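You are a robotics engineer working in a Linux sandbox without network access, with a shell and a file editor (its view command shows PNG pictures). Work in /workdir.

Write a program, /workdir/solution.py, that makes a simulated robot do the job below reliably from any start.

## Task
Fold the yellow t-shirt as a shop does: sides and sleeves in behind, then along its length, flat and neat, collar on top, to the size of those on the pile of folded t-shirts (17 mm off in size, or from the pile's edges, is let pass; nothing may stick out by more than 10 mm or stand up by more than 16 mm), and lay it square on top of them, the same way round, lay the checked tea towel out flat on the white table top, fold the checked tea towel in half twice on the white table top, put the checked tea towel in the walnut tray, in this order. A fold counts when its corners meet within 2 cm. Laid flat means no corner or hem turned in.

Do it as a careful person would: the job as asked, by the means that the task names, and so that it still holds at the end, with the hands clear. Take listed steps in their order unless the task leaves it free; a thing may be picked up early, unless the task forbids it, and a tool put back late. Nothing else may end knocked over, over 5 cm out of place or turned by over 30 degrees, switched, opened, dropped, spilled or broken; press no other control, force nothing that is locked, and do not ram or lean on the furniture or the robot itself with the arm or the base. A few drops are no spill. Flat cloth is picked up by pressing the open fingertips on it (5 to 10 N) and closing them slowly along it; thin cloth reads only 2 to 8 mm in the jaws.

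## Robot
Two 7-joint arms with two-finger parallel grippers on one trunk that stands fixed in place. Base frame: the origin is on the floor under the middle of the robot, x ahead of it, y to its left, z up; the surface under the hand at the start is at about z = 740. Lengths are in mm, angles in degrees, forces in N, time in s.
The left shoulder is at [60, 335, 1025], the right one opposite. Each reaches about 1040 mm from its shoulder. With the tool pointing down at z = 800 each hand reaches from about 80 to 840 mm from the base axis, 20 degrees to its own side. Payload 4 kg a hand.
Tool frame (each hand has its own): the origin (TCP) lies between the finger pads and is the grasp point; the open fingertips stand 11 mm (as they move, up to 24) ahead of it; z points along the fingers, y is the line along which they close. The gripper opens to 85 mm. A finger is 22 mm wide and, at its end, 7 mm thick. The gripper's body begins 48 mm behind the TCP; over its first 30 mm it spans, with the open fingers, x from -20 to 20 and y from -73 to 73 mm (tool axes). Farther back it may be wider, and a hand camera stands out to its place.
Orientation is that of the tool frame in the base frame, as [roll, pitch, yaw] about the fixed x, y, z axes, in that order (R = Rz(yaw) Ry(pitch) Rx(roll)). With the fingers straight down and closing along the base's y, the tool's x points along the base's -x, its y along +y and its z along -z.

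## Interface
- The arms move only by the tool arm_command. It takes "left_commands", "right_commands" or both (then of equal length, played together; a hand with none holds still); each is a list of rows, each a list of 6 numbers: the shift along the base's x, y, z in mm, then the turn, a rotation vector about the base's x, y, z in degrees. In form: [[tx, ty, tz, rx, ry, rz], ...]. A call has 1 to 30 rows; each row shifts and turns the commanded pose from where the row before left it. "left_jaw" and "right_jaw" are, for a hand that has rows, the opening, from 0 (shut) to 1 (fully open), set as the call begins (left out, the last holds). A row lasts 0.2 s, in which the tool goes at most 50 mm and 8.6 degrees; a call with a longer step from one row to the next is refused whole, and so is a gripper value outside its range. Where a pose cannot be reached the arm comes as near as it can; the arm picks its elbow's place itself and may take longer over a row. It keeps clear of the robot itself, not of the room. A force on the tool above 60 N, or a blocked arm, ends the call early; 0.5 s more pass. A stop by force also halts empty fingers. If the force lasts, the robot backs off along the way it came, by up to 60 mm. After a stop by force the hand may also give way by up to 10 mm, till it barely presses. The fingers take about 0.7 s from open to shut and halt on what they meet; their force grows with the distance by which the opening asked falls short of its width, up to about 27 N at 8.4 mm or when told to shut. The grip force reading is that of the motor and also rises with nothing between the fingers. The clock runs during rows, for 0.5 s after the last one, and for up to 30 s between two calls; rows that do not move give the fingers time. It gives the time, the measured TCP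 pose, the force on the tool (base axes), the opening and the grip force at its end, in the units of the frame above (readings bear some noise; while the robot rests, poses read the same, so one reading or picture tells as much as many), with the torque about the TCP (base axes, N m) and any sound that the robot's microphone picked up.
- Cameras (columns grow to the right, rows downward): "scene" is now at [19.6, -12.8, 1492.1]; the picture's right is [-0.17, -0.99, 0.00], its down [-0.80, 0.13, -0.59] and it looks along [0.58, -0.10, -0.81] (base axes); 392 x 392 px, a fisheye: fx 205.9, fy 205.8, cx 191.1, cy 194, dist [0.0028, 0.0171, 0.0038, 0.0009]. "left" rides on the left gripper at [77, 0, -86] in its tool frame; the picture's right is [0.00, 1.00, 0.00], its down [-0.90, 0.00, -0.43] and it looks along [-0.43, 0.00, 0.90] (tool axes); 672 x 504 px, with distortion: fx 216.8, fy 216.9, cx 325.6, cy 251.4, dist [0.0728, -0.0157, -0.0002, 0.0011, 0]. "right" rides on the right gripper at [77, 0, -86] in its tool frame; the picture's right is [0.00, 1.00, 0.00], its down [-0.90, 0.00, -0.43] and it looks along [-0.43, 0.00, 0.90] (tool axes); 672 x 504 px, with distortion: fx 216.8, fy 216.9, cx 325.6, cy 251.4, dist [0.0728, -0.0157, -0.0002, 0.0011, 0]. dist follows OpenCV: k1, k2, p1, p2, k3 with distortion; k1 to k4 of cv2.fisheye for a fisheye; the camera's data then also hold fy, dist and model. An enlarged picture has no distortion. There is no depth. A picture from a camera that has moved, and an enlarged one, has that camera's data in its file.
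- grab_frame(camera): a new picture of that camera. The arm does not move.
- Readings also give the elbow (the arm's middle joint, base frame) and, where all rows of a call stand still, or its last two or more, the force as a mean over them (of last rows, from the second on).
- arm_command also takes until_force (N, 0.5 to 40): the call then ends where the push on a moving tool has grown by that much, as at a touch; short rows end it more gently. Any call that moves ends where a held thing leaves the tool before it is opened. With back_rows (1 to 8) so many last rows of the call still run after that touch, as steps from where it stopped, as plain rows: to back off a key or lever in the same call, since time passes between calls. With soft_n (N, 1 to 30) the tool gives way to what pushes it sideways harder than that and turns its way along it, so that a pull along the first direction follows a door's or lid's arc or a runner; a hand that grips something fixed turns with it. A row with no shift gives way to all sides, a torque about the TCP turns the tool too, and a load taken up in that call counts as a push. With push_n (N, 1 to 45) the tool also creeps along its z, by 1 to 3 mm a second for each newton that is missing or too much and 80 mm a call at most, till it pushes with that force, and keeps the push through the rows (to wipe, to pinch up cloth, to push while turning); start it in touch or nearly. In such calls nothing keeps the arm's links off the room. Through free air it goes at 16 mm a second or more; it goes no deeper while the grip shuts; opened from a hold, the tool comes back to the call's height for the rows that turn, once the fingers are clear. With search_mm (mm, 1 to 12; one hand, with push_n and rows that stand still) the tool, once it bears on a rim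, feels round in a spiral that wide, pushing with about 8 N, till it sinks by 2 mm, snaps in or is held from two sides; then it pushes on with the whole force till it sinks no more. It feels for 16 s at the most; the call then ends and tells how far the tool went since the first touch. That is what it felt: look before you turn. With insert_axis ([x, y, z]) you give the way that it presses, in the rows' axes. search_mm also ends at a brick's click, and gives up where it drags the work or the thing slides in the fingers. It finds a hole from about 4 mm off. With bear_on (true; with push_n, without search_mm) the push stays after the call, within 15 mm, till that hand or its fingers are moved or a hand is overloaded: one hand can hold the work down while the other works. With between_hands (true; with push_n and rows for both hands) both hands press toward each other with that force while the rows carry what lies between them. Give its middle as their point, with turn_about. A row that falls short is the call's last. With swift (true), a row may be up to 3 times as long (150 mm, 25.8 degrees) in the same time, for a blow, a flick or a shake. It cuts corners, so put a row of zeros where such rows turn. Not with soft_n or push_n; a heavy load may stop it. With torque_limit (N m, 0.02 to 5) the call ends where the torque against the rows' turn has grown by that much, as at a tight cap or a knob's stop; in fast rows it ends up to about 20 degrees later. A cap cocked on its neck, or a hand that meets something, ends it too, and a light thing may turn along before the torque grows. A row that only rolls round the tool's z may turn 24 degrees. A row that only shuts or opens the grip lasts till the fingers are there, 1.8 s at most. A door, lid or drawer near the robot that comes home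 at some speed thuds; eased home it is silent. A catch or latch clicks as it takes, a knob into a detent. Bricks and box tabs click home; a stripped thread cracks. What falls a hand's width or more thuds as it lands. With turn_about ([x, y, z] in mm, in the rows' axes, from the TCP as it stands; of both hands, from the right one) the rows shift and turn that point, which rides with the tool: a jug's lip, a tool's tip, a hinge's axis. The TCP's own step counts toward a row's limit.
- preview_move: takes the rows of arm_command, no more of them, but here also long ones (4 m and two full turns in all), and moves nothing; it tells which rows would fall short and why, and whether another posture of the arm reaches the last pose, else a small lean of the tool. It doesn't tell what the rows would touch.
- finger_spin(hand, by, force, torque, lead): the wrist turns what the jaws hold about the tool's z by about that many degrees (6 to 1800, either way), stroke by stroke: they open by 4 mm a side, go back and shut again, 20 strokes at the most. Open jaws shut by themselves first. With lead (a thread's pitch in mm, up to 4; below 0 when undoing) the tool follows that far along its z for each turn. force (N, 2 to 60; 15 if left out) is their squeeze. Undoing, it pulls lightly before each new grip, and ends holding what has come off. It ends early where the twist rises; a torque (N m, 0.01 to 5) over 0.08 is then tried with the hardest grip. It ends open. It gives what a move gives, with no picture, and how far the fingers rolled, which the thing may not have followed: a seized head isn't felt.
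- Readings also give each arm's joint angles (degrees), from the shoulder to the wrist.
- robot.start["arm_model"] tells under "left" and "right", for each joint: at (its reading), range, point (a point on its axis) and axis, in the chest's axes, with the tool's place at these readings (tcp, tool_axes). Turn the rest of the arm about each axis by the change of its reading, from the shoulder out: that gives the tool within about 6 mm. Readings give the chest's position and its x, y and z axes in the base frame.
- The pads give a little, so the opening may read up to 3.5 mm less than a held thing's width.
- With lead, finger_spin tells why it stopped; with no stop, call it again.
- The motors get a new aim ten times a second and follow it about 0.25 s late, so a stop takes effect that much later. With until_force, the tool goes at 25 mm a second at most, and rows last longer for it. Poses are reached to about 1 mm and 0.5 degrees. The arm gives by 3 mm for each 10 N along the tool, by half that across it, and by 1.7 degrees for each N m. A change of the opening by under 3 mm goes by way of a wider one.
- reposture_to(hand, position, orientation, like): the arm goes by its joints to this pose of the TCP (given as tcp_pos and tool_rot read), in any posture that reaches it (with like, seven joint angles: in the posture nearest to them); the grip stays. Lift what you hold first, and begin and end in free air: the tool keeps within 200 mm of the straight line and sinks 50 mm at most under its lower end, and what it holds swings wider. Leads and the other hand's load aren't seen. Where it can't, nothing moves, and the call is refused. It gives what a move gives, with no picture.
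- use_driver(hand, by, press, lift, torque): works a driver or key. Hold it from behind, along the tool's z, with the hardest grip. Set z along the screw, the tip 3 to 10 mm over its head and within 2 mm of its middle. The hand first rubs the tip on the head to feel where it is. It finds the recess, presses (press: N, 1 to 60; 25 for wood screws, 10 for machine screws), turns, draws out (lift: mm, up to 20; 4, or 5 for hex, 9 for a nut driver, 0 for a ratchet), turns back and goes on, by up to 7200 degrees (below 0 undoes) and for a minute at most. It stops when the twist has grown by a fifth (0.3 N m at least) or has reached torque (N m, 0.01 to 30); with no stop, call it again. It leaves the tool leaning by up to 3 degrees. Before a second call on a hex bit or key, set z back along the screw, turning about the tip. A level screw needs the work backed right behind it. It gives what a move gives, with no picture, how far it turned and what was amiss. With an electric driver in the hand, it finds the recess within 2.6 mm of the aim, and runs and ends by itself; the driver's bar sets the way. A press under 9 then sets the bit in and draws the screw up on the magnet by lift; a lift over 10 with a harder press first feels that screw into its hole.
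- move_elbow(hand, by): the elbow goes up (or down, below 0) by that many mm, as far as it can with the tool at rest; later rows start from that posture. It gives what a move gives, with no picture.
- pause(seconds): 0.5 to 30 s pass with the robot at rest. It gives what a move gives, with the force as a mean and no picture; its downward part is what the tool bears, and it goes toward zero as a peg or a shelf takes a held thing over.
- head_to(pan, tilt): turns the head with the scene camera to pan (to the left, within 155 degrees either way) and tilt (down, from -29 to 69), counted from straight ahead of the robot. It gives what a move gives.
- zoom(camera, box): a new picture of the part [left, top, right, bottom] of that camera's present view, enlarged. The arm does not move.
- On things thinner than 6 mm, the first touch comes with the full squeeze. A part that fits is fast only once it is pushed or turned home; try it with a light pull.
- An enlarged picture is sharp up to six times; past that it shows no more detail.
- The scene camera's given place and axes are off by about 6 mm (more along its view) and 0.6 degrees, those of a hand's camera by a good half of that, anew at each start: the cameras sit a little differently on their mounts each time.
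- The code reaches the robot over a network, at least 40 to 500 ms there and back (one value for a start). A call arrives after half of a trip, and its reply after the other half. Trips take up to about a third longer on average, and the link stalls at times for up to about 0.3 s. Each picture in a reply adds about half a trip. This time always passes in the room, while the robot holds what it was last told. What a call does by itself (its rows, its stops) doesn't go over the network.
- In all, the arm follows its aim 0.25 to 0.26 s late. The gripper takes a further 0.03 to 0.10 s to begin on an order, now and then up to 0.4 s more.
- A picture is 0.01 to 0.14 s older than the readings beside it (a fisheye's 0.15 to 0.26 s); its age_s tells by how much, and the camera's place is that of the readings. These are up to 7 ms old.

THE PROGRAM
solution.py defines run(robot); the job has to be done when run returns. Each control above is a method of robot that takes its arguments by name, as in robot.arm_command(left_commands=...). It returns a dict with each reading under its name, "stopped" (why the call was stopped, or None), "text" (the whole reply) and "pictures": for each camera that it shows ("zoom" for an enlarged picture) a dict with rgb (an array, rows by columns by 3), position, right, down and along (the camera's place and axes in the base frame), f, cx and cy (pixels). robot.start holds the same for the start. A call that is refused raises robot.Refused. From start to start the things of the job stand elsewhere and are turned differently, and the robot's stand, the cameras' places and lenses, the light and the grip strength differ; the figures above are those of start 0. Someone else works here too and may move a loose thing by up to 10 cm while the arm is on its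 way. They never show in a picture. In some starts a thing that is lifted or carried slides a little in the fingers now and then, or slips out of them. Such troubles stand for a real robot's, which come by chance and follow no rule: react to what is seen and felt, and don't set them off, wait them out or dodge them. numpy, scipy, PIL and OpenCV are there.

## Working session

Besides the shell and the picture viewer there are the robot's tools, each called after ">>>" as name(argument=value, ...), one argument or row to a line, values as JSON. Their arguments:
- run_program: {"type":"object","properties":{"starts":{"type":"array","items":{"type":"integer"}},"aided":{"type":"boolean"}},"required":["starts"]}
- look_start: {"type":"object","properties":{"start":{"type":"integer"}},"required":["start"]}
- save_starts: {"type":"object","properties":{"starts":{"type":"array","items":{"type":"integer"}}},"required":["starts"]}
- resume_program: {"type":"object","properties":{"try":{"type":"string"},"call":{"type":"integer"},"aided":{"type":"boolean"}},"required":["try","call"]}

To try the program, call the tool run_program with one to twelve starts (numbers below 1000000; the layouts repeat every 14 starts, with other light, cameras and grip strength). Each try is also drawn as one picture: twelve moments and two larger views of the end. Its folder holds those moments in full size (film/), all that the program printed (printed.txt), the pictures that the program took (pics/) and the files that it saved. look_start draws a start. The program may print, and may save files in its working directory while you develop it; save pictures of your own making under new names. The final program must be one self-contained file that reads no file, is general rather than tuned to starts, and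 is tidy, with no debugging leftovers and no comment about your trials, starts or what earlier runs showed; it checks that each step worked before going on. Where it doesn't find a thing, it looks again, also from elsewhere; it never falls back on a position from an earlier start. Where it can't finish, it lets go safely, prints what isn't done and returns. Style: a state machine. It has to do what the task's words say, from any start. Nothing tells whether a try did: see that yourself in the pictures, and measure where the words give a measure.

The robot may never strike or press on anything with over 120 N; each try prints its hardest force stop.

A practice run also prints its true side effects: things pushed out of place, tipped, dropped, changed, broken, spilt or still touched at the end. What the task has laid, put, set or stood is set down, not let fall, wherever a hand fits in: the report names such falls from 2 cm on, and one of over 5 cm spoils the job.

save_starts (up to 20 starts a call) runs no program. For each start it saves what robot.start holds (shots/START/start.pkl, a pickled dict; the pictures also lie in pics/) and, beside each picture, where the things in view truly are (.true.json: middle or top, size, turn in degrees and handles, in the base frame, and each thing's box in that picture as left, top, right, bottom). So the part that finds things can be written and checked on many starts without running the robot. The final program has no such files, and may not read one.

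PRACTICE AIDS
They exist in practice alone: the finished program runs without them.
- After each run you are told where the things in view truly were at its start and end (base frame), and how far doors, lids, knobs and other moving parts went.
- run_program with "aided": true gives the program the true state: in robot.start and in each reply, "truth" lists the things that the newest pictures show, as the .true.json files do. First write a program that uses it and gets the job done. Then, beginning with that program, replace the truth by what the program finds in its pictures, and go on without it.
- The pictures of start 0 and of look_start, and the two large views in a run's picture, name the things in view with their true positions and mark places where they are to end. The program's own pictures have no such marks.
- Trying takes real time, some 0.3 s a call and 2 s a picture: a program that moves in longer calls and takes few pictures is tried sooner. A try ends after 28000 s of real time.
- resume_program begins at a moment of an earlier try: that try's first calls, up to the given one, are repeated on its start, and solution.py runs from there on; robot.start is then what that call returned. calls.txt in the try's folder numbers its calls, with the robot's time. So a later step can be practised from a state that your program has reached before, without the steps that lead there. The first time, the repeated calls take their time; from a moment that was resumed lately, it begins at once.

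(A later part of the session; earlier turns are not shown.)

```bash
cd /workdir; cat src/g_job.py | head -330
```

```text
# ---------------------------------------------------------------- the job

class Job:
    """The state machine. A state is a method that looks, acts and names the next state."""

    # state: (how often it may be entered, what follows a setback, what follows if it is out of reach)
    STATES = {
        "survey": (3, "survey", "survey"),
        "park_tray": (16, "park_tray", "park_tray"),
        "spread_shirt": (40, "spread_shirt", "spread_shirt"),
        "lift_shirt": (24, "spread_shirt", "shake_out_shirt"),
        "shake_out_shirt": (8, "spread_shirt", "spread_shirt"),
        "fold_first_side": (8, "spread_shirt", "lift_shirt"),
        "fold_second_side": (8, "fold_second_side", "shake_out_shirt"),
        "fetch_pile": (12, "fetch_pile", "clear_pile"),
        "fold_onto_pile": (6, "fetch_pile", "clear_pile"),
        "check_shirt": (6, "clear_pile", "clear_pile"),
        "clear_pile": (10, "clear_pile", "clear_pile"),
        "return_pile": (20, "return_pile", "return_pile"),
        "spread_towel": (90, "spread_towel", "spread_towel"),
        "lift_towel": (40, "spread_towel", "spread_towel"),
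        "smooth_towel": (30, "spread_towel", "spread_towel"),
        "shift_towel": (30, "spread_towel", "spread_towel"),
        "check_fold": (40, "check_fold", "clear_tray"),
        "edge_towel": (50, "check_fold", "clear_tray"),
        "halve_towel": (16, "check_fold", "clear_tray"),
        "quarter_towel": (12, "check_fold", "clear_tray"),
        "fetch_tray": (20, "fetch_tray", "fetch_tray"),
        "load_tray": (8, "check_fold", "clear_tray"),
        "check_towel": (8, "clear_tray", "clear_tray"),
        "clear_tray": (12, "clear_tray", "park_tray"),
        "return_tray": (8, "return_tray", "return_tray"),
    }
    PATIENCE = 2100.0
    STEPS = ("fold the t-shirt and lay it on the pile", "put the pile back in its place",
             "lay the tea towel out flat", "fold the tea towel in half twice", "put the tea towel in the tray",
             "put the tray back in its place")
    STRIP_LENGTH, STRIP_WIDTHS, HEM_GAP = 446.0, np.array([180.0, 176.0]), 14.0
    COLLAR_HALF, TOW_HEIGHT = 230.0, 78.0
    EDGE_GRIP = 19.0
    # for each round of strokes: the least part of the towel's area, the most that a side and a corner may lack
    WORTH_STROKING = ((0.865, 75, 30), (0.9, 58, 20), (0.92, 45, 17))

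    def __init__(self, robot):
        self.arms = Arms(robot)
        self.bench = Bench(self.arms)
        self.visits = Counter()
        self.done = dict.fromkeys(self.STEPS, False)
        self.pile_home = self.tray_home = self.dock = None
        self.shirt = self.shirt_frame = self.packet_offset = None
        self.towel = None
        self.folds = 0
        self.given_up = False
        self.last_held = np.empty((0, 2))
        self.best_area = self.turning = 0.0
        self.tries = Counter()

    def run(self, state="survey"):
        while state != "finished":
            limit, after_setback, if_out_of_reach = self.STATES[state]
            self.visits[state] += 1
            out_of_time = state.startswith("lift") and self.arms.reading["time_s"] > self.PATIENCE
            if self.visits[state] > limit or out_of_time:
                state = self.give_up(state)
                continue
            try:
                state = getattr(self, state)()
            except Setback as setback:
                print(f"{state}: {setback}")
                self.bench.set_down()
                state = if_out_of_reach if isinstance(setback, OutOfReach) else after_setback
        left = [step for step, done in self.done.items() if not done]
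        print("Not done: " + "; ".join(left) if left else "The job is done.")

    def give_up(self, state):
        """Leave the rest undone, but put the pile and the tray back."""
        print(f"Giving up in {state}.")
        self.given_up = True
        if state in ("survey", "return_tray"):
            return "finished"
        return "return_tray" if state == "return_pile" else "return_pile"

    def may_try(self, what, times):
        self.tries[what] += 1
        return self.tries[what] <= times

    def mark(self, step, done=True):
        self.done[self.STEPS[step]] = done

    # -- making room

    def survey(self):
        bench = self.bench
        for hand in HANDS:
            self.arms.reset_posture(hand)
        bench.calibrate()
        view = bench.overview()
        self.tray_home = bench.see_tray(view)
        bench.pile_height = self.arms.feel_height(find_pile(view, bench.table, bench.pile_height).origin, 85) + 2
        self.arms.withdraw()
        self.pile_home = bench.see_pile(view)
        bench.choose_zone()
        self.dock = self.choose_dock()
        return "park_tray"

    def choose_dock(self):
        """Where the pile is to stand for both hands to reach it, with room for the shirt before its collar."""
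        pile, table = self.bench.pile, self.bench.table
        near, left = table.origin + table.size / [-2, 2]
        ahead = pile.size[0] / 2 + self.HEM_GAP + self.STRIP_LENGTH
        y = min(-170, left - 20 - ahead)
        way = y - pile.origin[1]
        leans = np.arange(-4.0, 13.0)
        arc = pile.origin[0] - way * np.tan(np.radians(wrap(pile.angle - 90) + leans) / 2)
        xs = arc + np.clip(near + 128 - arc, -way ** 2 / 2000, way ** 2 / 2000)
        best = np.argmin(abs(xs - ahead * np.sin(np.radians(leans)) - near - 130) + 3 * abs(leans))
        return Frame((xs[best], y), 90 + leans[best])

    def park_tray(self):
        """Slide the tray out of the room that the cloths and the pile need."""
        bench = self.bench
        tray = bench.see_tray()
        beside_dock = self.dock.moved(350, -90)
        areas = [bench.zone, Box(beside_dock.origin, beside_dock.angle, (480, 400))]
        areas += [Box(frame.origin, frame.angle, bench.pile.size + [90, 40])
                  for frame in steered(self.pile_home, self.dock, 4)]
        needed = np.vstack([resample(area.corners(-inset), 40) for area in areas
                            for inset in np.arange(0, area.size.min() / 2, 90)])
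        if bench.tray_clearance(np.r_[tray.origin, tray.angle][None], needed)[0] > -12 or not self.may_try("park", 4):
            del self.tries["park"]
            return "spread_towel" if self.packet_offset else "spread_shirt"
        places = bench.tray_places()
        places = places[bench.tray_room(places) > 10]
        cost = (norm(places - np.r_[tray.origin, tray.angle]) + 4 * np.maximum(0, 35 - bench.tray_room(places))
                + 25 * np.maximum(0, 5 - bench.tray_clearance(places, needed)))
        places = places[np.argsort(cost)]
        sides = np.sign(bench.zone.local(places[:, :2])[:, 1])
        bench.slide_tray([*places[sides == sides[0]][:48:6], *places[sides != sides[0]][:48:12]])
        return "park_tray"

    def clear_towel_away(self, far):
        """Slide the heaped towel beside the working strip, and with far into the table's far corner."""
        bench = self.bench
        if "towel" not in bench.cloth_borders:
            return False
        heap = bounding_box(bench.cloth_borders["towel"], 0)
        middle = heap.origin - [12, 0]
        edge = bench.table.corners(-15)[0] - heap.size / 2
        goal = np.minimum(bench.spot(570, 235 + heap.size[1] / 2), edge)
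        goal = np.array([goal[0] if far else middle[0], max(goal[1], min(middle[1], edge[1]))])
        if norm(goal - middle) < (90 if far else 35):
            return False
        bench.shift_heap(middle, goal)
        bench.overview()
        return True

    # -- the shirt

    def see_shirt(self, floor=0.0, thickness=5.0):
        self.shirt = Shirt(*self.bench.look("shirt"), floor, thickness)
        return self.shirt

    def spread_shirt(self):
        """See whether the shirt lies flat and face up."""
        if self.visits["spread_shirt"] == 1:
            self.clear_towel_away(far=False)
        shirt = self.see_shirt()
        if shirt.area > 1.15e5 and shirt.print_shows:
            self.shirt_frame = whole = shirt.fit(*PATTERN)
            if (shirt.match(whole, "chest") > 0.5 and shirt.match(whole, "hem", "waist") > 0.25
                    and shirt.match(whole, "shoulder", "collar") > 0.1):
                del self.tries["shirt lift"]
                return "fold_first_side"
        return "lift_shirt" if self.may_try("shirt lift", 7) else "shake_out_shirt"

    def lift_shirt(self):
        """Lift the shirt by its shoulders or its hem if they show, else by its tips, and lay it down trailing."""
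        shirt = self.shirt
        for ends, outward, turn_over in self.shirt_ends() if shirt.area > 8e4 else ():
            with contextlib.suppress(OutOfReach):
                self.note("by end", ends, turn_over)
                self.hang_shirt([(end - 16 * outward, heading(outward)) for end in ends], 385,
                                outward=outward, turn_over=turn_over, opening=34)
                return "spread_shirt"
        self.lift_by_tips(Cloth(shirt.view, shirt.view.opened(shirt.mask, 9)))
        return "spread_shirt"

    def hang_shirt(self, grips, length, **how):
        ends = self.bench.lift_and_lay(grips, lambda span: (length, length - 110, 0), **how)
        self.last_held = np.linspace(*ends, 9)

    def shirt_ends(self):
        """(two points, outward direction, whether to turn the shirt over) for the ends that show, best first."""
        shirt = self.shirt
        top, bottom = shirt.fit("collar", "shoulder", "chest"), shirt.fit("hem", "waist", "chest")
        shoulders, hem = ([shirt.closest(frame.world([along, 130 * sign])) for sign in (1, -1)]
                          for frame, along in ((top, 396), (bottom, 0)))
        likeness = shirt.match(top, "collar") + shirt.match(top, "shoulder")
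        top_shows = likeness > (1.3 if self.just_held(shoulders) else 0.85)
        hem_shows = shirt.match(bottom, "hem", "waist") > 0.4 and not self.just_held(hem)
        face_down = top_shows and not shirt.print_shows
        found = [(shoulders, top.axes[0], face_down)] if top_shows else []
        found += [(hem, -bottom.axes[0], face_down)] if hem_shows else []
        return found[::-1] if face_down else found

    def just_held(self, ends):
        return all((norm(self.last_held - end) < 75).any() for end in ends)

    def lift_by_tips(self, heap):
        """Lift a cloth by its near left and near right tips; draw them apart first if they lie to one side."""
        bench = self.bench
        *grips, trailing = (heap.tip_grip(heap.extreme(ray(way)), 18) for way in (140, -112, 180))
        for hand, (point, _) in zip(HANDS, grips):
            if SIDE[hand] * bench.zone.local(point)[1] < 20:
                bench.draw(point, bench.spot(350, 100 * SIDE[hand]))
                return
        if self.just_held(point for point, _ in grips):
            grips = [max(grips, key=lambda grip: norm(grip[0] - trailing[0])), trailing]
        try:
            self.hang_shirt(grips, 390, opening=44)
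        except OutOfReach:
            bench.draw(grips[1][0], bench.spot(300, -170))

    def shake_out_shirt(self):
        """Hang the shirt from one end, so that all its folds fall open."""
        shirt = self.see_shirt()
        way = self.shirt_frame.axes[0] if self.shirt_frame else ray(90)
        del self.tries["shirt lift"]
        self.bench.trail_out(shirt.tip_grip(shirt.extreme(way), 20), 460)
        return "spread_shirt"

    def side_crease(self, frame, asides):
        """The two points, at hem and shoulder, by which a side is folded under."""
        return np.array([frame.world([self.shirt.crossing(frame, asides[0])[0] + 17, asides[0]]),
                         frame.world([self.shirt.crossing(frame, asides[1])[1] - 19, asides[1]])])

    def fold_first_side(self):
        """Hang the shirt from one side's crease and lay it down in line with the pile's dock."""
        frame = self.shirt_frame
        neck = self.shirt.refine(frame, np.vstack([pattern_edge("collar"), pattern_edge("shoulder")])).world([410, 0])
        frame = Frame(frame.origin, heading(neck - frame.origin))
        if self.clear_towel_away(far=True):
            self.clear_towel_away(far=True)
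        points = self.side_crease(frame, self.STRIP_WIDTHS / 2 + [3, 10])
        self.shirt_frame = self.dock.moved(self.bench.pile.size[0] / 2 + self.HEM_GAP + 5)
        crease, span = between(points, frame.angle + 90)
        goal, _ = between(self.shirt_frame.world(frame.local(points)), self.shirt_frame.angle + 90)
        self.bench.fold_under(crease, span, goal.moved(-12), 310)
        return "fold_second_side"

    def fold_second_side(self):
        """Lift the other crease till side and sleeve hang, and lay it down again with them behind."""
        shirt, frame = self.see_shirt(), self.shirt_frame
        edge, stray = shirt.side(frame, 1)
        size = bounding_box(shirt.border, frame.angle).size
        self.note("first side", np.polyval(edge, [15, 400]), stray, size, shirt.area)
        if size[1] < self.STRIP_WIDTHS[1] + 25:
            return "fetch_pile"
        if self.fault(not shirt.print_shows or stray > 14 or abs(size[0] - self.STRIP_LENGTH) > 35
                      or abs(np.polyval(edge, [15, 400]) - self.STRIP_WIDTHS / 2).max() > 25, "first side fold"):
            return "shake_out_shirt"
        points = self.side_crease(frame, np.polyval(edge, [15, 400]) - self.STRIP_WIDTHS - 3)
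        crease, span = between(points, frame.angle - 90)
        lift = [(crease, along, height, 0) for along, height in ((0, 2), (-60, 110), (-165, 172), (-150, 135))]
        self.bench.carry(lift + laying(crease.moved(-12), 7, 28), span)
        return "fetch_pile"

    def fetch_pile(self):
        """Check the strip that the shirt now is, and push the pile up to its hem."""
        bench = self.bench
        shirt = self.see_shirt(thickness=10)
        strip = shirt.folded_box(self.shirt_frame)
        (left, left_stray), (right, right_stray) = (shirt.side(strip, sign) for sign in (1, -1))
        widths = np.polyval(left - right, [-200, 180])
        self.note("strip", strip.origin, strip.angle, strip.size, widths, left_stray, right_stray)
        if self.fault(not shirt.print_shows or abs(strip.size[0] - self.STRIP_LENGTH) > 30
                      or max(left_stray, right_stray) > 14 or abs(widths - self.STRIP_WIDTHS).max() > 24, "strip"):
            return "clear_pile"
        self.shirt_frame = strip
        pile = bench.see_pile()
        goal = strip.moved(-strip.size[0] / 2 - self.HEM_GAP - pile.size[0] / 2)
        if pile.local(goal.origin)[0] > 25:
            bench.push_pile(goal)
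            pile = bench.see_pile()
        self.note("pile", goal.local(pile.origin), pile.angle - goal.angle)
        return "fetch_pile" if pile.local(goal.origin)[0] > 40 else "fold_onto_pile"

    def fold_onto_pile(self):
        """Tow the strip by its middle, low over its own hem half, which rolls under, and onto the pile."""
        strip, pile, floor = self.shirt_frame, self.bench.pile, self.bench.pile_height
        crease = strip.moved(strip.size[0] / 2 - self.COLLAR_HALF, turn=180)
        sides = self.shirt.crossing(crease.moved(0, turn=90), 0)
        crease = crease.moved(0, np.mean(sides))
        goal = pile.moved(12 - pile.size[0] / 2, turn=180)
        high = self.TOW_HEIGHT
        tow = [(crease.toward(goal, part), 0, height, 0) for part, height in
               ((0, 2), (0.06, 0.65 * high), (0.22, high), (0.5, high + 10), (0.66, floor + 20 + 0.55 * high))]
        self.bench.carry(tow + laying(goal, floor + 11, 20), np.ptp(sides) - 42, opening=44, settle=4)
        self.arms.withdraw()
        with contextlib.suppress(OutOfReach):
            self.bench.pat(pile.world([[-88, 60], [-88, -60]]), pile.angle, floor + 12)
        return "check_shirt"

    def check_shirt(self):
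        """Measure the folded shirt against the pile under it."""
        bench, pile = self.bench, self.bench.pile
        shirt = self.see_shirt(bench.pile_height, 22)
        view, box, local = shirt.view, shirt.folded_box(pile), pile.local(shirt.border)
        half = pile.size / 2 + [6, 4]
        (left, left_stray), (right, right_stray) = (shirt.side(pile, sign) for sign in (1, -1))
        ends = np.array([local[:, 0].max(), -local[:, 0].min()]) - half[0]
        sides = np.array([np.polyval(left, [-90, 80]), -np.polyval(right, [-90, 80])]) - half[1]
        off = max(abs(ends).max(), abs(sides).max(), abs(ends.sum()), abs(sides.sum()) / 2)
        bare = view.area(view.opened(pile_colours(view, bench.table), 4) & (pile.beyond(view.points) > 38))
        self.note("packet", ends, sides, left_stray, right_stray, bare)
        if self.fault(not shirt.print_shows or off > 20 or max(left_stray, right_stray) > 10 or bare > 1500,
                      "folded shirt"):
            return "clear_pile"
        self.mark(0)
        self.packet_offset = (*box.local(pile.origin), pile.angle - box.angle)
        return "return_pile"

    def clear_pile(self):
        """Get a shirt that is to be folded anew off the pile."""
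        bench, shirt = self.bench, self.see_shirt()
        if bench.pile.beyond(np.vstack([shirt.border, shirt.centre])).min() > 0:
            return "return_pile"
        bench.lift_off(shirt, bench.pile, bench.pile_height + 15)
        return "clear_pile"
```

```bash
cd /workdir; cat src/g_job.py | tail -n +331
```

```text
    def return_pile(self):
        bench = self.bench
        if self.packet_offset:
            under = self.see_shirt(bench.pile_height, 22).folded_box(bench.pile).moved(*self.packet_offset)
            bench.pile = Box(under.origin, under.angle, bench.pile.size)
        else:
            bench.see_pile()
        miss = bench.pile.local(self.pile_home.origin)
        self.note("pile from home", miss, bench.pile.angle - self.pile_home.angle)
        if abs(miss[0]) > 15 and self.may_try("push", 4):
            bench.push_pile(self.pile_home)
            bench.pile = self.pile_home
            return "return_pile"
        del self.tries["push"]
        self.mark(1, norm(miss) < 40)
        if self.given_up:
            return "return_tray"
        return "spread_towel" if self.packet_offset else "shake_out_shirt"

    # -- the towel

    def see_towel(self):
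        self.towel = Towel(*self.bench.look("towel"), self.bench.table)
        return self.towel

    def see_folded_towel(self):
        view, mask = self.bench.look("towel")
        self.towel = Towel(view, bright_part(view, mask), self.bench.table, 4)
        return self.towel

    def lies_open(self, least_area, shortfall, corner_loss):
        towel = self.towel
        return (towel.area > least_area * TOWEL_SIZE.prod() and (TOWEL_SIZE - towel.side_lengths()).max() < shortfall
                and towel.corner_losses().max() < corner_loss)

    def needed_shift(self):
        """What takes the open towel wholly onto the table and leaves room for the hands round it."""
        overhang = self.bench.spot(0)[0] - self.towel.border[:, 0].min()
        room, thing = self.bench.room(self.towel.border)
        side = np.sign(self.towel.centre[1] - thing.origin[1])
        return np.array([(2 * overhang + 50) * (overhang > -8), side * (95 - room) * (room < 62)])

    def spread_towel(self):
        """Choose what the towel needs to lie flat, a short hem in front. Handling curls it, which is allowed for."""
        towel = self.see_towel()
        curl, stroked = min(self.tries["open lift"], 8), self.tries["stroke"]
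        flat = (self.lies_open(0.938 - 0.002 * curl, 23.5 + 0.7 * curl, 14 + curl / 2)
                and towel.corner_losses().min() > -14 and towel.bluntness().max() < 11 + curl / 2
                and abs(towel.skew()) < 24 + curl)
        self.mark(2, flat and self.lies_open(0.93, 31, 18) and self.bench.table.beyond(towel.border).max() < 0)
        if not self.lies_open(*self.WORTH_STROKING[0]):
            return "lift_towel"
        if self.needed_shift().any() and self.may_try("shift", 2):
            return "shift_towel"
        if (flat or stroked) and self.lies_across():
            return "lift_towel"
        if not stroked or not flat and any(self.lies_open(*limits) for limits in self.WORTH_STROKING[stroked:]):
            return "smooth_towel"
        if not flat or self.tries.pop("side grip", 0):
            return "lift_towel"
        self.folds = 0
        self.slide_towel(self.overhang())
        return "edge_towel"

    def lies_across(self):
        return abs(wrap(self.towel.box.angle, 180)) > 20

    def lift_towel(self):
        """Lift the towel by a hem if one shows, else by two tips, else by one, and lay it down trailing."""
        towel, tries = self.towel, self.tries
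        nearly_open = towel.area > 0.85 * TOWEL_SIZE.prod()
        tries["idle lift"] = 0 if towel.area > 1.04 * self.best_area or nearly_open else tries["idle lift"] + 1
        tries["open lift"] += nearly_open
        tries["stroke"] = tries["shift"] = 0
        self.best_area = 0 if nearly_open else max(self.best_area, towel.area)
        depth = 21 + 20 * min(tries["idle lift"], 2)
        lifts = self.sound_sides() if nearly_open else self.hems_and_tips() if tries["idle lift"] < 3 else ()
        for (ends, is_hem), slack in itertools.product(lifts, (16, 50)):
            with contextlib.suppress(OutOfReach):
                self.note("lift", is_hem, ends)
                outward = unit(np.mean(ends, axis=0) - towel.centre)
                self.last_held = self.bench.lift_and_lay(
                    self.hem_grips(ends) if is_hem else [towel.tip_grip(end, depth) for end in ends],
                    functools.partial(self.towel_bed, is_hem), outward=outward, opening=38, release=24,
                    slack=slack if is_hem else 50, wipe=is_hem)
                self.turning = round(outward[1]) or self.turning
                return "spread_towel"
        tip = max(towel.tips(), default=0,
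                  key=lambda i: towel.corner_likeness(i) + norm(towel.border[i] - towel.centre) / 300
                  - max(0, towel.border[i][0] - 780) / 150)
        self.note("trail", towel.border[tip])
        self.last_held, self.best_area, tries["idle lift"] = np.empty((0, 2)), 0, 0
        self.bench.trail_out(towel.tip_grip(towel.border[tip], 20), 470)
        return "spread_towel"

    def towel_bed(self, by_hem, span):
        """How far the towel hangs from hands this far apart, and where it has room all round: depth, side."""
        length = np.interp(span, [270, 370, 470], [425, 300, 270])
        return length, min(265, length / 2 + (60 if by_hem else 120)), max(20 - self.bench.spot(0)[1], span / 2 - 142)

    def hem_grips(self, ends):
        """Pinches across a hem; after a lift that opened nothing farther in, where they take the top layer alone."""
        along = unit(ends[1] - ends[0])
        inset = (32, 40) if self.tries["idle lift"] else (19, 13)
        return [(end + inset[0] * sign * along + inset[1] * left_of(along), heading(along) + 90)
                for end, sign in zip(ends, (1, -1))]

    def sound_sides(self):
        """The sides of a nearly open towel, the soundest first: what is turned in opens when it trails.

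        A hem that is doubled all along does not show, so the towel is turned on the same way round.
        """
        towel = self.towel
        short = np.maximum(0, (0.97 * TOWEL_SIZE - towel.side_lengths()).ravel())
        flaws = np.maximum(0, towel.corner_losses()) + 0.3 * (short + np.roll(short, 1))
        sides = np.stack([towel.corners, np.roll(towel.corners, -1, axis=0)], axis=1)
        ahead, left = unit(sides.mean(axis=1) - towel.centre).T
        cost = flaws + np.roll(flaws, -1) + 0.5 * np.maximum(0, short - np.roll(short, 2)) + [12, 0, 12, 0]
        cost += 40 * (ahead < -0.5) + (left * self.turning < -0.5) * np.minimum(np.roll(short, 1), np.roll(short, -1))
        cost += [25 * self.just_held(ends) for ends in sides]
        return [(ends, True) for ends in sides[np.argsort(cost)]]

    def hems_and_tips(self):
        """(two points, whether they end a hem) to lift the towel by, most promising first."""
        towel = self.towel
        hems = [(ends, True) for score, *ends in towel.hems() if score > 0.45 and not self.just_held(ends)]
        corner = {tip: towel.corner_likeness(tip) for tip in towel.tips()}
        pairs = []
        for i, j in itertools.combinations(corner, 2):
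            ends = towel.border[[i, j]]
            if norm(ends[0] - ends[1]) > 150 and not self.just_held(ends):
                pairs.append((norm(ends[0] - ends[1]) + 150 * (corner[i] + corner[j]), ends))
        tips = [(ends, False) for score, ends in sorted(pairs, key=lambda pair: -pair[0]) if score > 330]
        return hems[:3] + tips[:2]

    def stroke_side(self, ends, lead_in, overrun):
        """Stroke along a side of the towel, from so far before its ends to so far beyond them."""
        out = unit(ends - ends[::-1])
        inward = left_of(out[1])
        starts = np.array([self.towel.closest(point) for point in ends - lead_in * out]) + 13 * inward
        overruns = np.array([[min(overrun, self.bench.room(end)[0] - 55)] for end in ends])
        if overruns.min() > 0:
            with contextlib.suppress(OutOfReach):
                self.bench.stroke_out(strokes(starts, ends + overruns * out + 4 * inward - starts))
        if abs(out[0, 0]) > 0.5:
            self.arms.withdraw()

    def smooth_towel(self):
        """Stroke along the long hems out over the corners; after that along the hems that fall short."""
        towel = self.towel
        shortfalls = np.maximum(0, (0.975 * TOWEL_SIZE - towel.side_lengths()).ravel())
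        for hem in (0, 2) if self.may_try("stroke", 1) else np.flatnonzero(shortfalls >= min(8, shortfalls.max())):
            self.note("stroke", hem)
            self.stroke_side(towel.corners[[hem, (hem + 1) % 4]], 50 if hem % 2 else 95, 20 + shortfalls[hem] / 2)
        return "spread_towel"

    def shift_towel(self):
        """Draw the open towel along the table by its leading corners."""
        towel, shift = self.towel, self.needed_shift()
        leading = towel.corners[np.argsort(towel.corners @ shift)[2:]]
        self.bench.tug(strokes(leading + 0.2 * (towel.centre - leading), shift))
        return "spread_towel"

    def folded_size(self):
        """How deep and how wide the towel is when it lies ready at the table's edge."""
        length, width = TOWEL_SIZE
        return np.array([(length, width), (width, length / 2), (width / 2, length / 2)][self.folds])

    def overhang(self):
        return (-22, -21, -32)[self.folds]

    def slide_towel(self, depth):
        """Slide the towel till its near end lies along the table's edge at that depth; False if it does already.

        Once folded, that end may droop, so it is reckoned from the far one.
        """
        box, size, quartered = self.towel.box, self.folded_size() - 2, self.folds // 2
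        if self.folds:
            pivot = size[0] / 2
            here = Frame(box.origin, 30 + wrap(box.angle + 90 * quartered - 30, 180))
            here = here.moved(box.size[quartered] / 2 - pivot)
        else:
            pivot = 52
            here = between(self.towel.end(180), 0)[0].moved(pivot)
        goal = Frame((self.bench.spot(depth + pivot)[0], here.origin[1]), 0)
        self.note("beyond", goal.origin[0] - here.origin[0], here.angle * 10)
        if abs(here.angle) < 1.7 and norm(goal.origin - here.origin) < 4.5 + self.tries["slide"]:
            return False
        near, far, aside = 52 - pivot, size[0] - 52 - pivot, size[1] / 2 - 26
        leading = far if goal.origin[0] > here.origin[0] + 3 else near
        points = [(far, aside), (near, -aside)] if here.angle > 45 else [(leading, aside), (leading, -aside)]
        frames = [here.toward(goal, part) for part in np.linspace(0, 1, 2 + round(abs(here.angle) / 15))]
        self.bench.tug([[pose(frame.world(point), 3 + 2.5 * self.folds, frame.angle + 90) for frame in frames]
                        for point in points])
        return True

    def check_fold(self):
        """See that the layers lie on each other: a corner that missed would make the outline larger."""
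        towel = self.see_folded_towel()
        folds = int((towel.area < np.array([0.7, 0.36]) * TOWEL_SIZE.prod()).sum())
        if folds > self.folds:
            del self.tries["side grip"]
        self.folds = folds
        across = folds == 1 and self.lies_across()
        self.best_area, self.last_held = 1.1 * towel.area, towel.end(180 if across else 90)
        size = np.sort(self.folded_size())[::-1]
        excess = bounding_box(towel.border, towel.box.angle).size - size
        self.note("folded?", towel.box.size - size, excess, towel.side_lengths() - size, towel.corner_losses())
        if self.fault(excess.max() > 18 or (towel.box.size - size).min() < -17
                      or self.bench.tray.beyond(towel.border).min() < 0 or self.tries["side grip"] > 2, "towel's fold"):
            return "clear_tray"
        self.mark(3, folds == 2)
        self.slide_towel(20 if across else self.overhang())
        return "edge_towel"

    def side_grips(self):
        """The points before the table's edge at which the towel is taken, left and right; deeper after a miss."""
        edge = Frame(self.bench.spot(-self.EDGE_GRIP), 0)
        depth = self.bench.SIDE_GRIP + 5 * self.tries["side grip"]
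        self.tries["side grip"] += 1
        spare = (20, 20 if self.folds else 250)
        return edge.world([[0, self.towel.side(edge, sign, spare)[0][1] - depth * sign] for sign in (1, -1)])

    def tray_goal(self):
        return np.array([self.bench.spot(245)[0], self.towel.centre[1], 90])

    def tray_ready(self):
        tray = self.bench.tray
        return norm(tray.origin - self.tray_goal()[:2]) < 45 and abs(wrap(tray.angle - 90, 180)) < 4

    def edge_towel(self):
        """Slide the folded towel till its near end overhangs the table's edge."""
        self.see_folded_towel()
        if self.slide_towel(self.overhang()):
            return "edge_towel" if self.may_try("slide", 8) else "clear_tray"
        del self.tries["slide"]
        return ("halve_towel", "quarter_towel", "load_tray" if self.tray_ready() else "fetch_tray")[self.folds]

    def halve_towel(self):
        """Turn the overhanging hem over onto the far one, corners onto corners."""
        grips, near, far = self.side_grips(), self.towel.end(180), self.towel.end(0)
        length = np.average([far[:, 0] + 6 - grips[:, 0], [TOWEL_SIZE[0] - 4] * 2], axis=0, weights=[1, 2])
        way = np.c_[length + 1.3 * np.clip(near[:, 0] - grips[:, 0], -10, 4), (far - near)[:, 1].mean() + [0, 2]]
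        corners = self.bench.fold_over(self.towel.view, grips, grips + way, ONE_LAYER)
        self.bench.skim(corners, 6)
        return "check_fold"

    def quarter_towel(self):
        """Turn the overhanging end of the halved towel over onto the far one."""
        towel, grips = self.towel, self.side_grips()
        to_far_end = towel.box.origin[0] + towel.box.size[0] / 2 - grips[:, 0]
        length = to_far_end + 1 + 0.35 * (to_far_end - TOWEL_SIZE[1])
        slant = towel.side(Frame((0, 0), 0), -1, (15, 15))[0][0] * TOWEL_SIZE[1]
        corners = self.bench.fold_over(towel.view, grips, grips + np.c_[length, slant - [2, 0]], TWO_LAYERS)
        self.bench.skim({"right": corners["right"]}, 9)
        return "check_fold"

    def fetch_tray(self):
        """Slide the tray up behind the folded towel."""
        self.bench.see_tray()
        if self.tray_ready():
            return "edge_towel"
        self.bench.slide_tray([self.tray_goal()])
        return "fetch_tray"

    def load_tray(self):
        """Hang the towel from its last fold and lay it on the tray's floor."""
        grips = self.side_grips()
        self.bench.lift_over_rim(grips, grips + self.bench.tray.origin - [68, 0] - grips.mean(axis=0))
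        return "check_towel"

    def check_towel(self):
        """See that the towel lies within the tray's rims and is still folded."""
        tray = self.bench.see_tray()
        view, mask = self.bench.look("towel")
        border = Cloth(view, bright_part(view, mask), TRAY_FLOOR + 3, TRAY_FLOOR + 9).border
        excess = bounding_box(border, fit_box(border).angle).size - TOWEL_SIZE / 2
        self.note("in tray?", tray.beyond(border).max(), excess)
        if self.fault(tray.beyond(border).max() > 0 or excess.max() > 18 or excess.min() < -30, "towel in the tray"):
            return "clear_tray"
        self.mark(4)
        return "return_tray"

    def clear_tray(self):
        """Get a towel that is to be folded anew off the tray."""
        bench, towel = self.bench, self.see_towel()
        self.mark(3, False)
        if bench.tray.beyond(towel.border).min() > 0:
            return "park_tray"
        bench.lift_off(towel, bench.tray, TRAY_HEIGHT)
        self.best_area = 0
        return "clear_tray"

    def return_tray(self):
        bench, home = self.bench, self.tray_home
        tray = bench.see_tray()
        self.note("tray from home", tray.origin - home.origin, wrap(tray.angle - home.angle, 180))
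        if norm(tray.origin - home.origin) > 20 or abs(wrap(tray.angle - home.angle, 180)) > 10:
            bench.slide_tray([np.r_[home.origin, home.angle]])
            return "return_tray"
        self.mark(5)
        return "finished"

    def note(self, *values):
        pass

    def fault(self, found, what):
        if found:
            print(f"The {what} is not neat; doing it again.")
        return found


def run(robot):
    Job(robot).run()
```

```bash
cd /workdir; head -260 src/f_handling.py
```

```text
# ---------------------------------------------------------------- handling cloth, tray and pile

class Bench:
    """The table, what stands on it, and the handling that shirt and towel share."""

    ZONE_HALF_WIDTH, FINGER_ROOM, SIDE_GRIP = 255.0, 44.0, 21.0
    HOLD_DOWN, SNAG, DRAG = 8.0, 5.0, 3.0

    def __init__(self, arms):
        self.arms = arms
        self.eye = Eye(arms)
        self.table = self.tray = self.pile = self.zone = None
        self.pile_height = 40.0
        self.cloth_borders = {}

    # -- looking

    def calibrate(self):
        sightings = []
        for x in (430, 650, 540):
            spots = {hand: np.array([x, 190 * SIDE[hand]]) for hand in HANDS}
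            self.arms.move({hand: pose(spot, 120, heading(spot - self.eye.camera()[:2]))
                            for hand, spot in spots.items()}, jaws=dict.fromkeys(HANDS, 0), rest=3)
            sightings += filter(None, map(self.eye.fingertip, HANDS))
            if len(sightings) >= 4:
                return self.eye.calibrate(sightings)
        raise Setback("the head camera does not make out the fingertips")

    def close_view(self, border, margin=45.0, tile=330.0):
        return self.eye.top_view(border.min(axis=0) - margin, border.max(axis=0) + margin, tile=tile)

    def overview(self):
        """A top view of the whole table; notes where the cloths lie."""
        self.arms.withdraw()
        if self.table is None:
            view = self.eye.top_view((290, -900), (1100, 900), mm=2, tile=650)
            self.table = find_table(view)
        else:
            view = self.eye.top_view(*self.table.corners(70)[[2, 0]], mm=2, tile=700)
        masks = {"shirt": shirt_mask(view, self.table), "towel": towel_mask(view, self.table)}
        self.cloth_borders = {name: view.outline(mask, 12) for name, mask in masks.items()
                              if view.area(mask) > 4e3}
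        return view

    def see_tray(self, overview=None):
        rough = find_tray(overview or self.overview(), self.table)
        self.tray = find_tray(self.close_view(rough.corners(), 60, 480), self.table)
        return self.tray

    def see_pile(self, overview=None):
        rough = find_pile(overview or self.overview(), self.table, self.pile_height)
        self.pile = find_pile(self.close_view(rough.corners(), 60, 420), self.table, self.pile_height)
        return self.pile

    def look(self, name):
        """(top view, mask) of the shirt or the towel, close up."""
        self.arms.withdraw()
        mask_of = shirt_mask if name == "shirt" else towel_mask
        view = self.eye.top_view(*self.zone.corners(70)[[2, 0]] + [[0, -60], [0, 220]], mm=2, tile=1000)
        mask = mask_of(view, self.table)
        if view.area(mask) < 4e3 or mask[:, :8].any() or mask[:, -8:].any():
            view = self.overview()
            mask = mask_of(view, self.table)
        if view.area(mask) >= 4e3:
            view = self.close_view(view.outline(mask), 40)
            mask = mask_of(view, self.table)
        if view.area(mask) < 4e3:
            raise Setback(f"the {name} is not in view")
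        self.cloth_borders[name] = view.outline(mask, 12)
        return view, mask

    def choose_zone(self):
        """The strip of table to work on: before the robot, clear of the pile, with room beside it."""
        pile, table = self.pile.corners(12)[:, 1], self.table
        ys = np.arange(-300.0, 301.0, 5.0)
        on_pile = np.minimum(ys - pile.min(), pile.max() - ys) + self.ZONE_HALF_WIDTH
        cramped = abs(ys - table.origin[1]) + 425 - table.size[1] / 2
        y = ys[np.argmin(abs(ys - 30) + 20 * np.maximum(0, on_pile) + 3 * np.maximum(0, cramped))]
        self.zone = Box((table.origin[0], y), 0, (table.size[0], 2 * self.ZONE_HALF_WIDTH))

    def spot(self, depth, aside=0.0):
        """A point of the working strip, counted from the middle of its near edge."""
        return self.zone.world([depth - self.zone.size[0] / 2, aside])

    def room(self, points):
        """How near the points come to the pile or the tray, and to which."""
        nearest = min((self.pile, self.tray), key=lambda thing: thing.beyond(points).min())
        return nearest.beyond(points).min(), nearest

    def with_room(self, point):
        """The point, or the nearest one at which open fingers get down beside the pile or the tray."""
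        room, thing = self.room(point)
        local = thing.local(point)
        axis = (abs(local) - thing.size / 2).argmax()
        return point + max(0, self.FINGER_ROOM - room) * np.sign(local[axis]) * thing.axes[axis]

    # -- the tray

    def tray_clearance(self, places, points):
        """Distance from the nearest of the points to the tray at each of these [x, y, heading]."""
        half = self.tray.size / 2 + 4
        along = ray(places[:, 2])[:, None]
        offsets = points - places[:, None, :2]
        return np.maximum(abs((offsets * along).sum(axis=-1)) - half[0],
                          abs((offsets * left_of(along)).sum(axis=-1)) - half[1]).min(axis=1)

    def tray_room(self, places):
        """Free room round the tray at each of these places."""
        cloths = [border for border in self.cloth_borders.values()
                  if min(thing.beyond(border.mean(axis=0)) for thing in (self.tray, self.pile)) > 0]
        obstacles = np.vstack([resample(self.pile.corners(12), 20), *cloths])
        along = abs(ray(places[:, 2]))
        extent = along * (self.tray.size[0] / 2 + 4) + along[:, ::-1] * (self.tray.size[1] / 2 + 4)
        to_edges = self.table.size / 2 - abs(places[:, :2] - self.table.origin) - extent
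        return np.minimum(self.tray_clearance(places, obstacles), to_edges.min(axis=1))

    def tray_places(self, step=20):
        """Places on the table for the tray, as [x, y, heading]."""
        low, high = self.table.corners(-110)[[2, 0]]
        axes = (np.arange(low[0], high[0], step), np.arange(low[1], high[1], step),
                self.tray.angle + np.arange(-90, 91, 15))
        return np.stack(np.meshgrid(*axes), axis=-1).reshape(-1, 3)

    def tray_route(self, goal):
        """The shortest free way to slide the tray to a place, straight or with one bend."""
        start = np.r_[self.tray.origin, self.tray.angle]
        goal = np.r_[goal[:2], start[2] + wrap(goal[2] - start[2], 180)]
        needed = min(12, *(self.tray_room(np.array([start, goal])) - 3))
        bends = self.tray_places(50)
        bends = np.vstack([(start + goal) / 2, bends[self.tray_room(bends) > needed]])
        lengths = norm(bends - start) + norm(bends - goal)
        for bend in bends[np.argsort(lengths)[:400]]:
            route = np.vstack([np.linspace(start, bend, 13), np.linspace(bend, goal, 13)[1:]])
            if self.tray_room(route).min() > needed:
                return route[::4]
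        return None

    def tray_grips(self, route):
        """(cost, plan) for each way that one hand can hold a rim all along the route."""
        found = []
        for hand, rim, flip, tilt in itertools.product(HANDS, range(4), (90, -90), (0, 15, 30, 42)):
            spots = route[:, :2] + (self.tray.size[rim % 2] / 2) * ray(route[:, 2] + 90 * rim)
            yaws = route[:, 2] + 90 * rim + flip
            rolls = yaws - heading(spots - SHOULDER[hand][:2])
            unwind = wrap(rolls.mean()) - rolls.mean()
            track = np.array([pose(spot, TRAY_HEIGHT - 13 - tilt / 10, yaw + unwind, tilt * ray(yaw))
                              for spot, yaw in zip(spots, yaws)])
            roll = abs(rolls + unwind).max()
            if roll < 150 and all(self.arms.posture(hand, p, p[4:])[2] for p in track):
                found.append((tilt + 0.1 * roll + 8 * (rim % 2 == 0), {hand: track}))
        return sorted(found, key=lambda grip: grip[0])

    def slide_tray(self, goals):
        """Take the tray by its rim and slide it toward the first of the goals that one grip can serve."""
        arms = self.arms
        routes = [route for route in map(self.tray_route, goals) if route is not None]
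        for stops, route in itertools.product((7, 5, 3), routes):
            for _, plan in self.tray_grips(route[:stops])[:3]:
                (hand, track), = plan.items()
                if not arms.can_follow(plan):
                    continue
                arms.move({hand: raised(track[0], 110)}, {hand: raised(track[0], 26)}, jaws={hand: 26})
                if arms.move({hand: track[0], "step": 5}, until_force=5)["stopped"]:
                    raise Setback("the fingers do not fit over the tray's rim")
                arms.move(jaws={hand: 0}, rest=1)
                arms.check_hold([hand])
                arms.move(*as_path({hand: raised(track, 2)}, step=35), {hand: track[-1]})
                arms.move(jaws={hand: 20}, rest=1)
                arms.move({hand: raised(track[-1], 90)})
                return
        raise Setback("no way to move the tray")

    # -- the pile

    def push_pile(self, goal):
        """Slide the pile lengthwise with the edges of two upright fingers, steering it as far as it lets."""
        arms, pile = self.arms, self.pile
        along, aside = pile.local(goal.origin)
        turn = np.clip(wrap(goal.angle - pile.angle), -abs(along) / 5, abs(along) / 5)
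        arc, leeway = along * np.tan(np.radians(turn / 2)), along ** 2 / 1300
        frames = steered(pile, pile.moved(along, np.clip(aside, arc - leeway, arc + leeway), turn))

        def at(frame, gap):
            behind = frame.world([-np.sign(along) * (pile.size[0] / 2 + 12 + gap), 0])
            return pose(behind, 5 - finger_retreat(FULL_OPENING), frame.angle)

        plan = arms.choose([[at(pile, 25)] + [at(frame, 0) for frame in frames] + [at(frames[-1], 25)]], 0)
        (hand, track), = plan.items()
        arms.hover({hand: track[0]}, FULL_OPENING, 130)
        arms.move({hand: raised(track[0], 60)})
        if arms.move({hand: track[0], "step": 5}, until_force=6)["stopped"] and arms.at[hand][2] > track[0][2] + 12:
            raise Setback("the fingers do not get down behind the pile")
        arms.move(*as_path(plan, 1, 2, step=12), *as_path(plan, 2, -1, step=20))
        arms.move({hand: track[-1]})

    # -- cloth

    def take(self, plan, opening):
        """Pinch the cloth at the first poses of a plan."""
        poses = as_path(plan)[0]
        self.arms.hover(poses, opening, 130, 48)
        self.arms.pinch(poses, opening)

    def shift_heap(self, start, goal):
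        """Take a heap of cloth by its middle and slide it aside."""
        arms = self.arms
        plan = arms.choose([[pose(start, 6, 0), pose(start, 20, 0), pose(goal, 20, 0), pose(goal, 12, 0)]], 90)
        (hand, track), = plan.items()
        arms.move({hand: raised(track[0], 140)}, {hand: raised(track[0], 30)}, {hand: track[0], "step": 15},
                  jaws={hand: 75})
        arms.move(jaws={hand: 0}, rest=1)
        if not arms.holds(hand):
            self.take({hand: raised(track, -4)}, 50)
        arms.move(*as_path(plan, 1))
        arms.let_go([hand], 70)

    def draw(self, start, goal, lift=25.0):
        """Pinch a point of a cloth and draw it along the table."""
        yaw = heading(goal - start)
        track = [pose(self.with_room(start), 2, yaw), pose(start + 0.25 * (goal - start), lift, yaw),
                 pose(start + 0.8 * (goal - start), lift, yaw), pose(goal, 5, yaw)]
        plan = self.arms.choose([track], 90)
        self.take(plan, 40)
        self.arms.move(*as_path(plan, 1))
        self.arms.let_go(plan, away=dict.fromkeys(plan, 15 * unit(goal - start)))

    def trail_out(self, grip, length, floor=0.0, depth=230.0):
        """Hang a cloth from one (point, yaw) grip and lay it out long across the working strip."""
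        arms = self.arms
        plan = arms.choose([[pose(grip[0] if floor else self.with_room(grip[0]), floor + 2, grip[1])]], 60)
        (hand, track), = plan.items()
        self.take(plan, 42)
        yaw = np.clip(track[0][3], -60, 60)

        def at(aside, height, **extra):
            return {hand: pose(self.spot(depth, 25 + SIDE[hand] * aside), height, yaw), **extra}

        arms.move({hand: raised(track[0], 200)}, at(0, length + 70), at(-240, length + 40), rest=4)
        arms.move(at(-160, length - 50, step=35), at(190, 65), at(260, 20, step=30))
        arms.let_go([hand], 45, {hand: np.array([0, 20 * SIDE[hand]])})

    def lift_off(self, cloth, thing, height):
        """Take a cloth well away from the edges of the thing that it lies on, and lay it out beyond that."""
        inner = cloth.view.points[~cloth.view.grown(~cloth.mask, 16)]
        inner = np.vstack([cloth.centre, inner])
        point = inner[abs(thing.beyond(inner)).argmax()]
        depth = thing.corners()[:, 0].max() - self.spot(0)[0] + 110
        self.trail_out((point, 0), 440, height * (thing.beyond(point) < 40), min(depth, 455))

    def lift_and_lay(self, grips, bed, *, outward=None, turn_over=False, opening=40.0, release=4.0, slack=40.0,
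                     wipe=False):
        """Hang a cloth from two (point, yaw) grips, stretch it and lay it down trailing.

        bed(span) gives how far it hangs, and the depth and side of the spot where its middle is to lie.
        It is laid the way that outward, from the cloth to the held edge, then points, which keeps its top
        side up; with turn_over the other way; else away from the robot.
        With wipe, what is laid away from the robot is drawn up over the table's edge, which opens a hem
        that is turned under. Returns where the hands let go.
        """
        arms = self.arms
```

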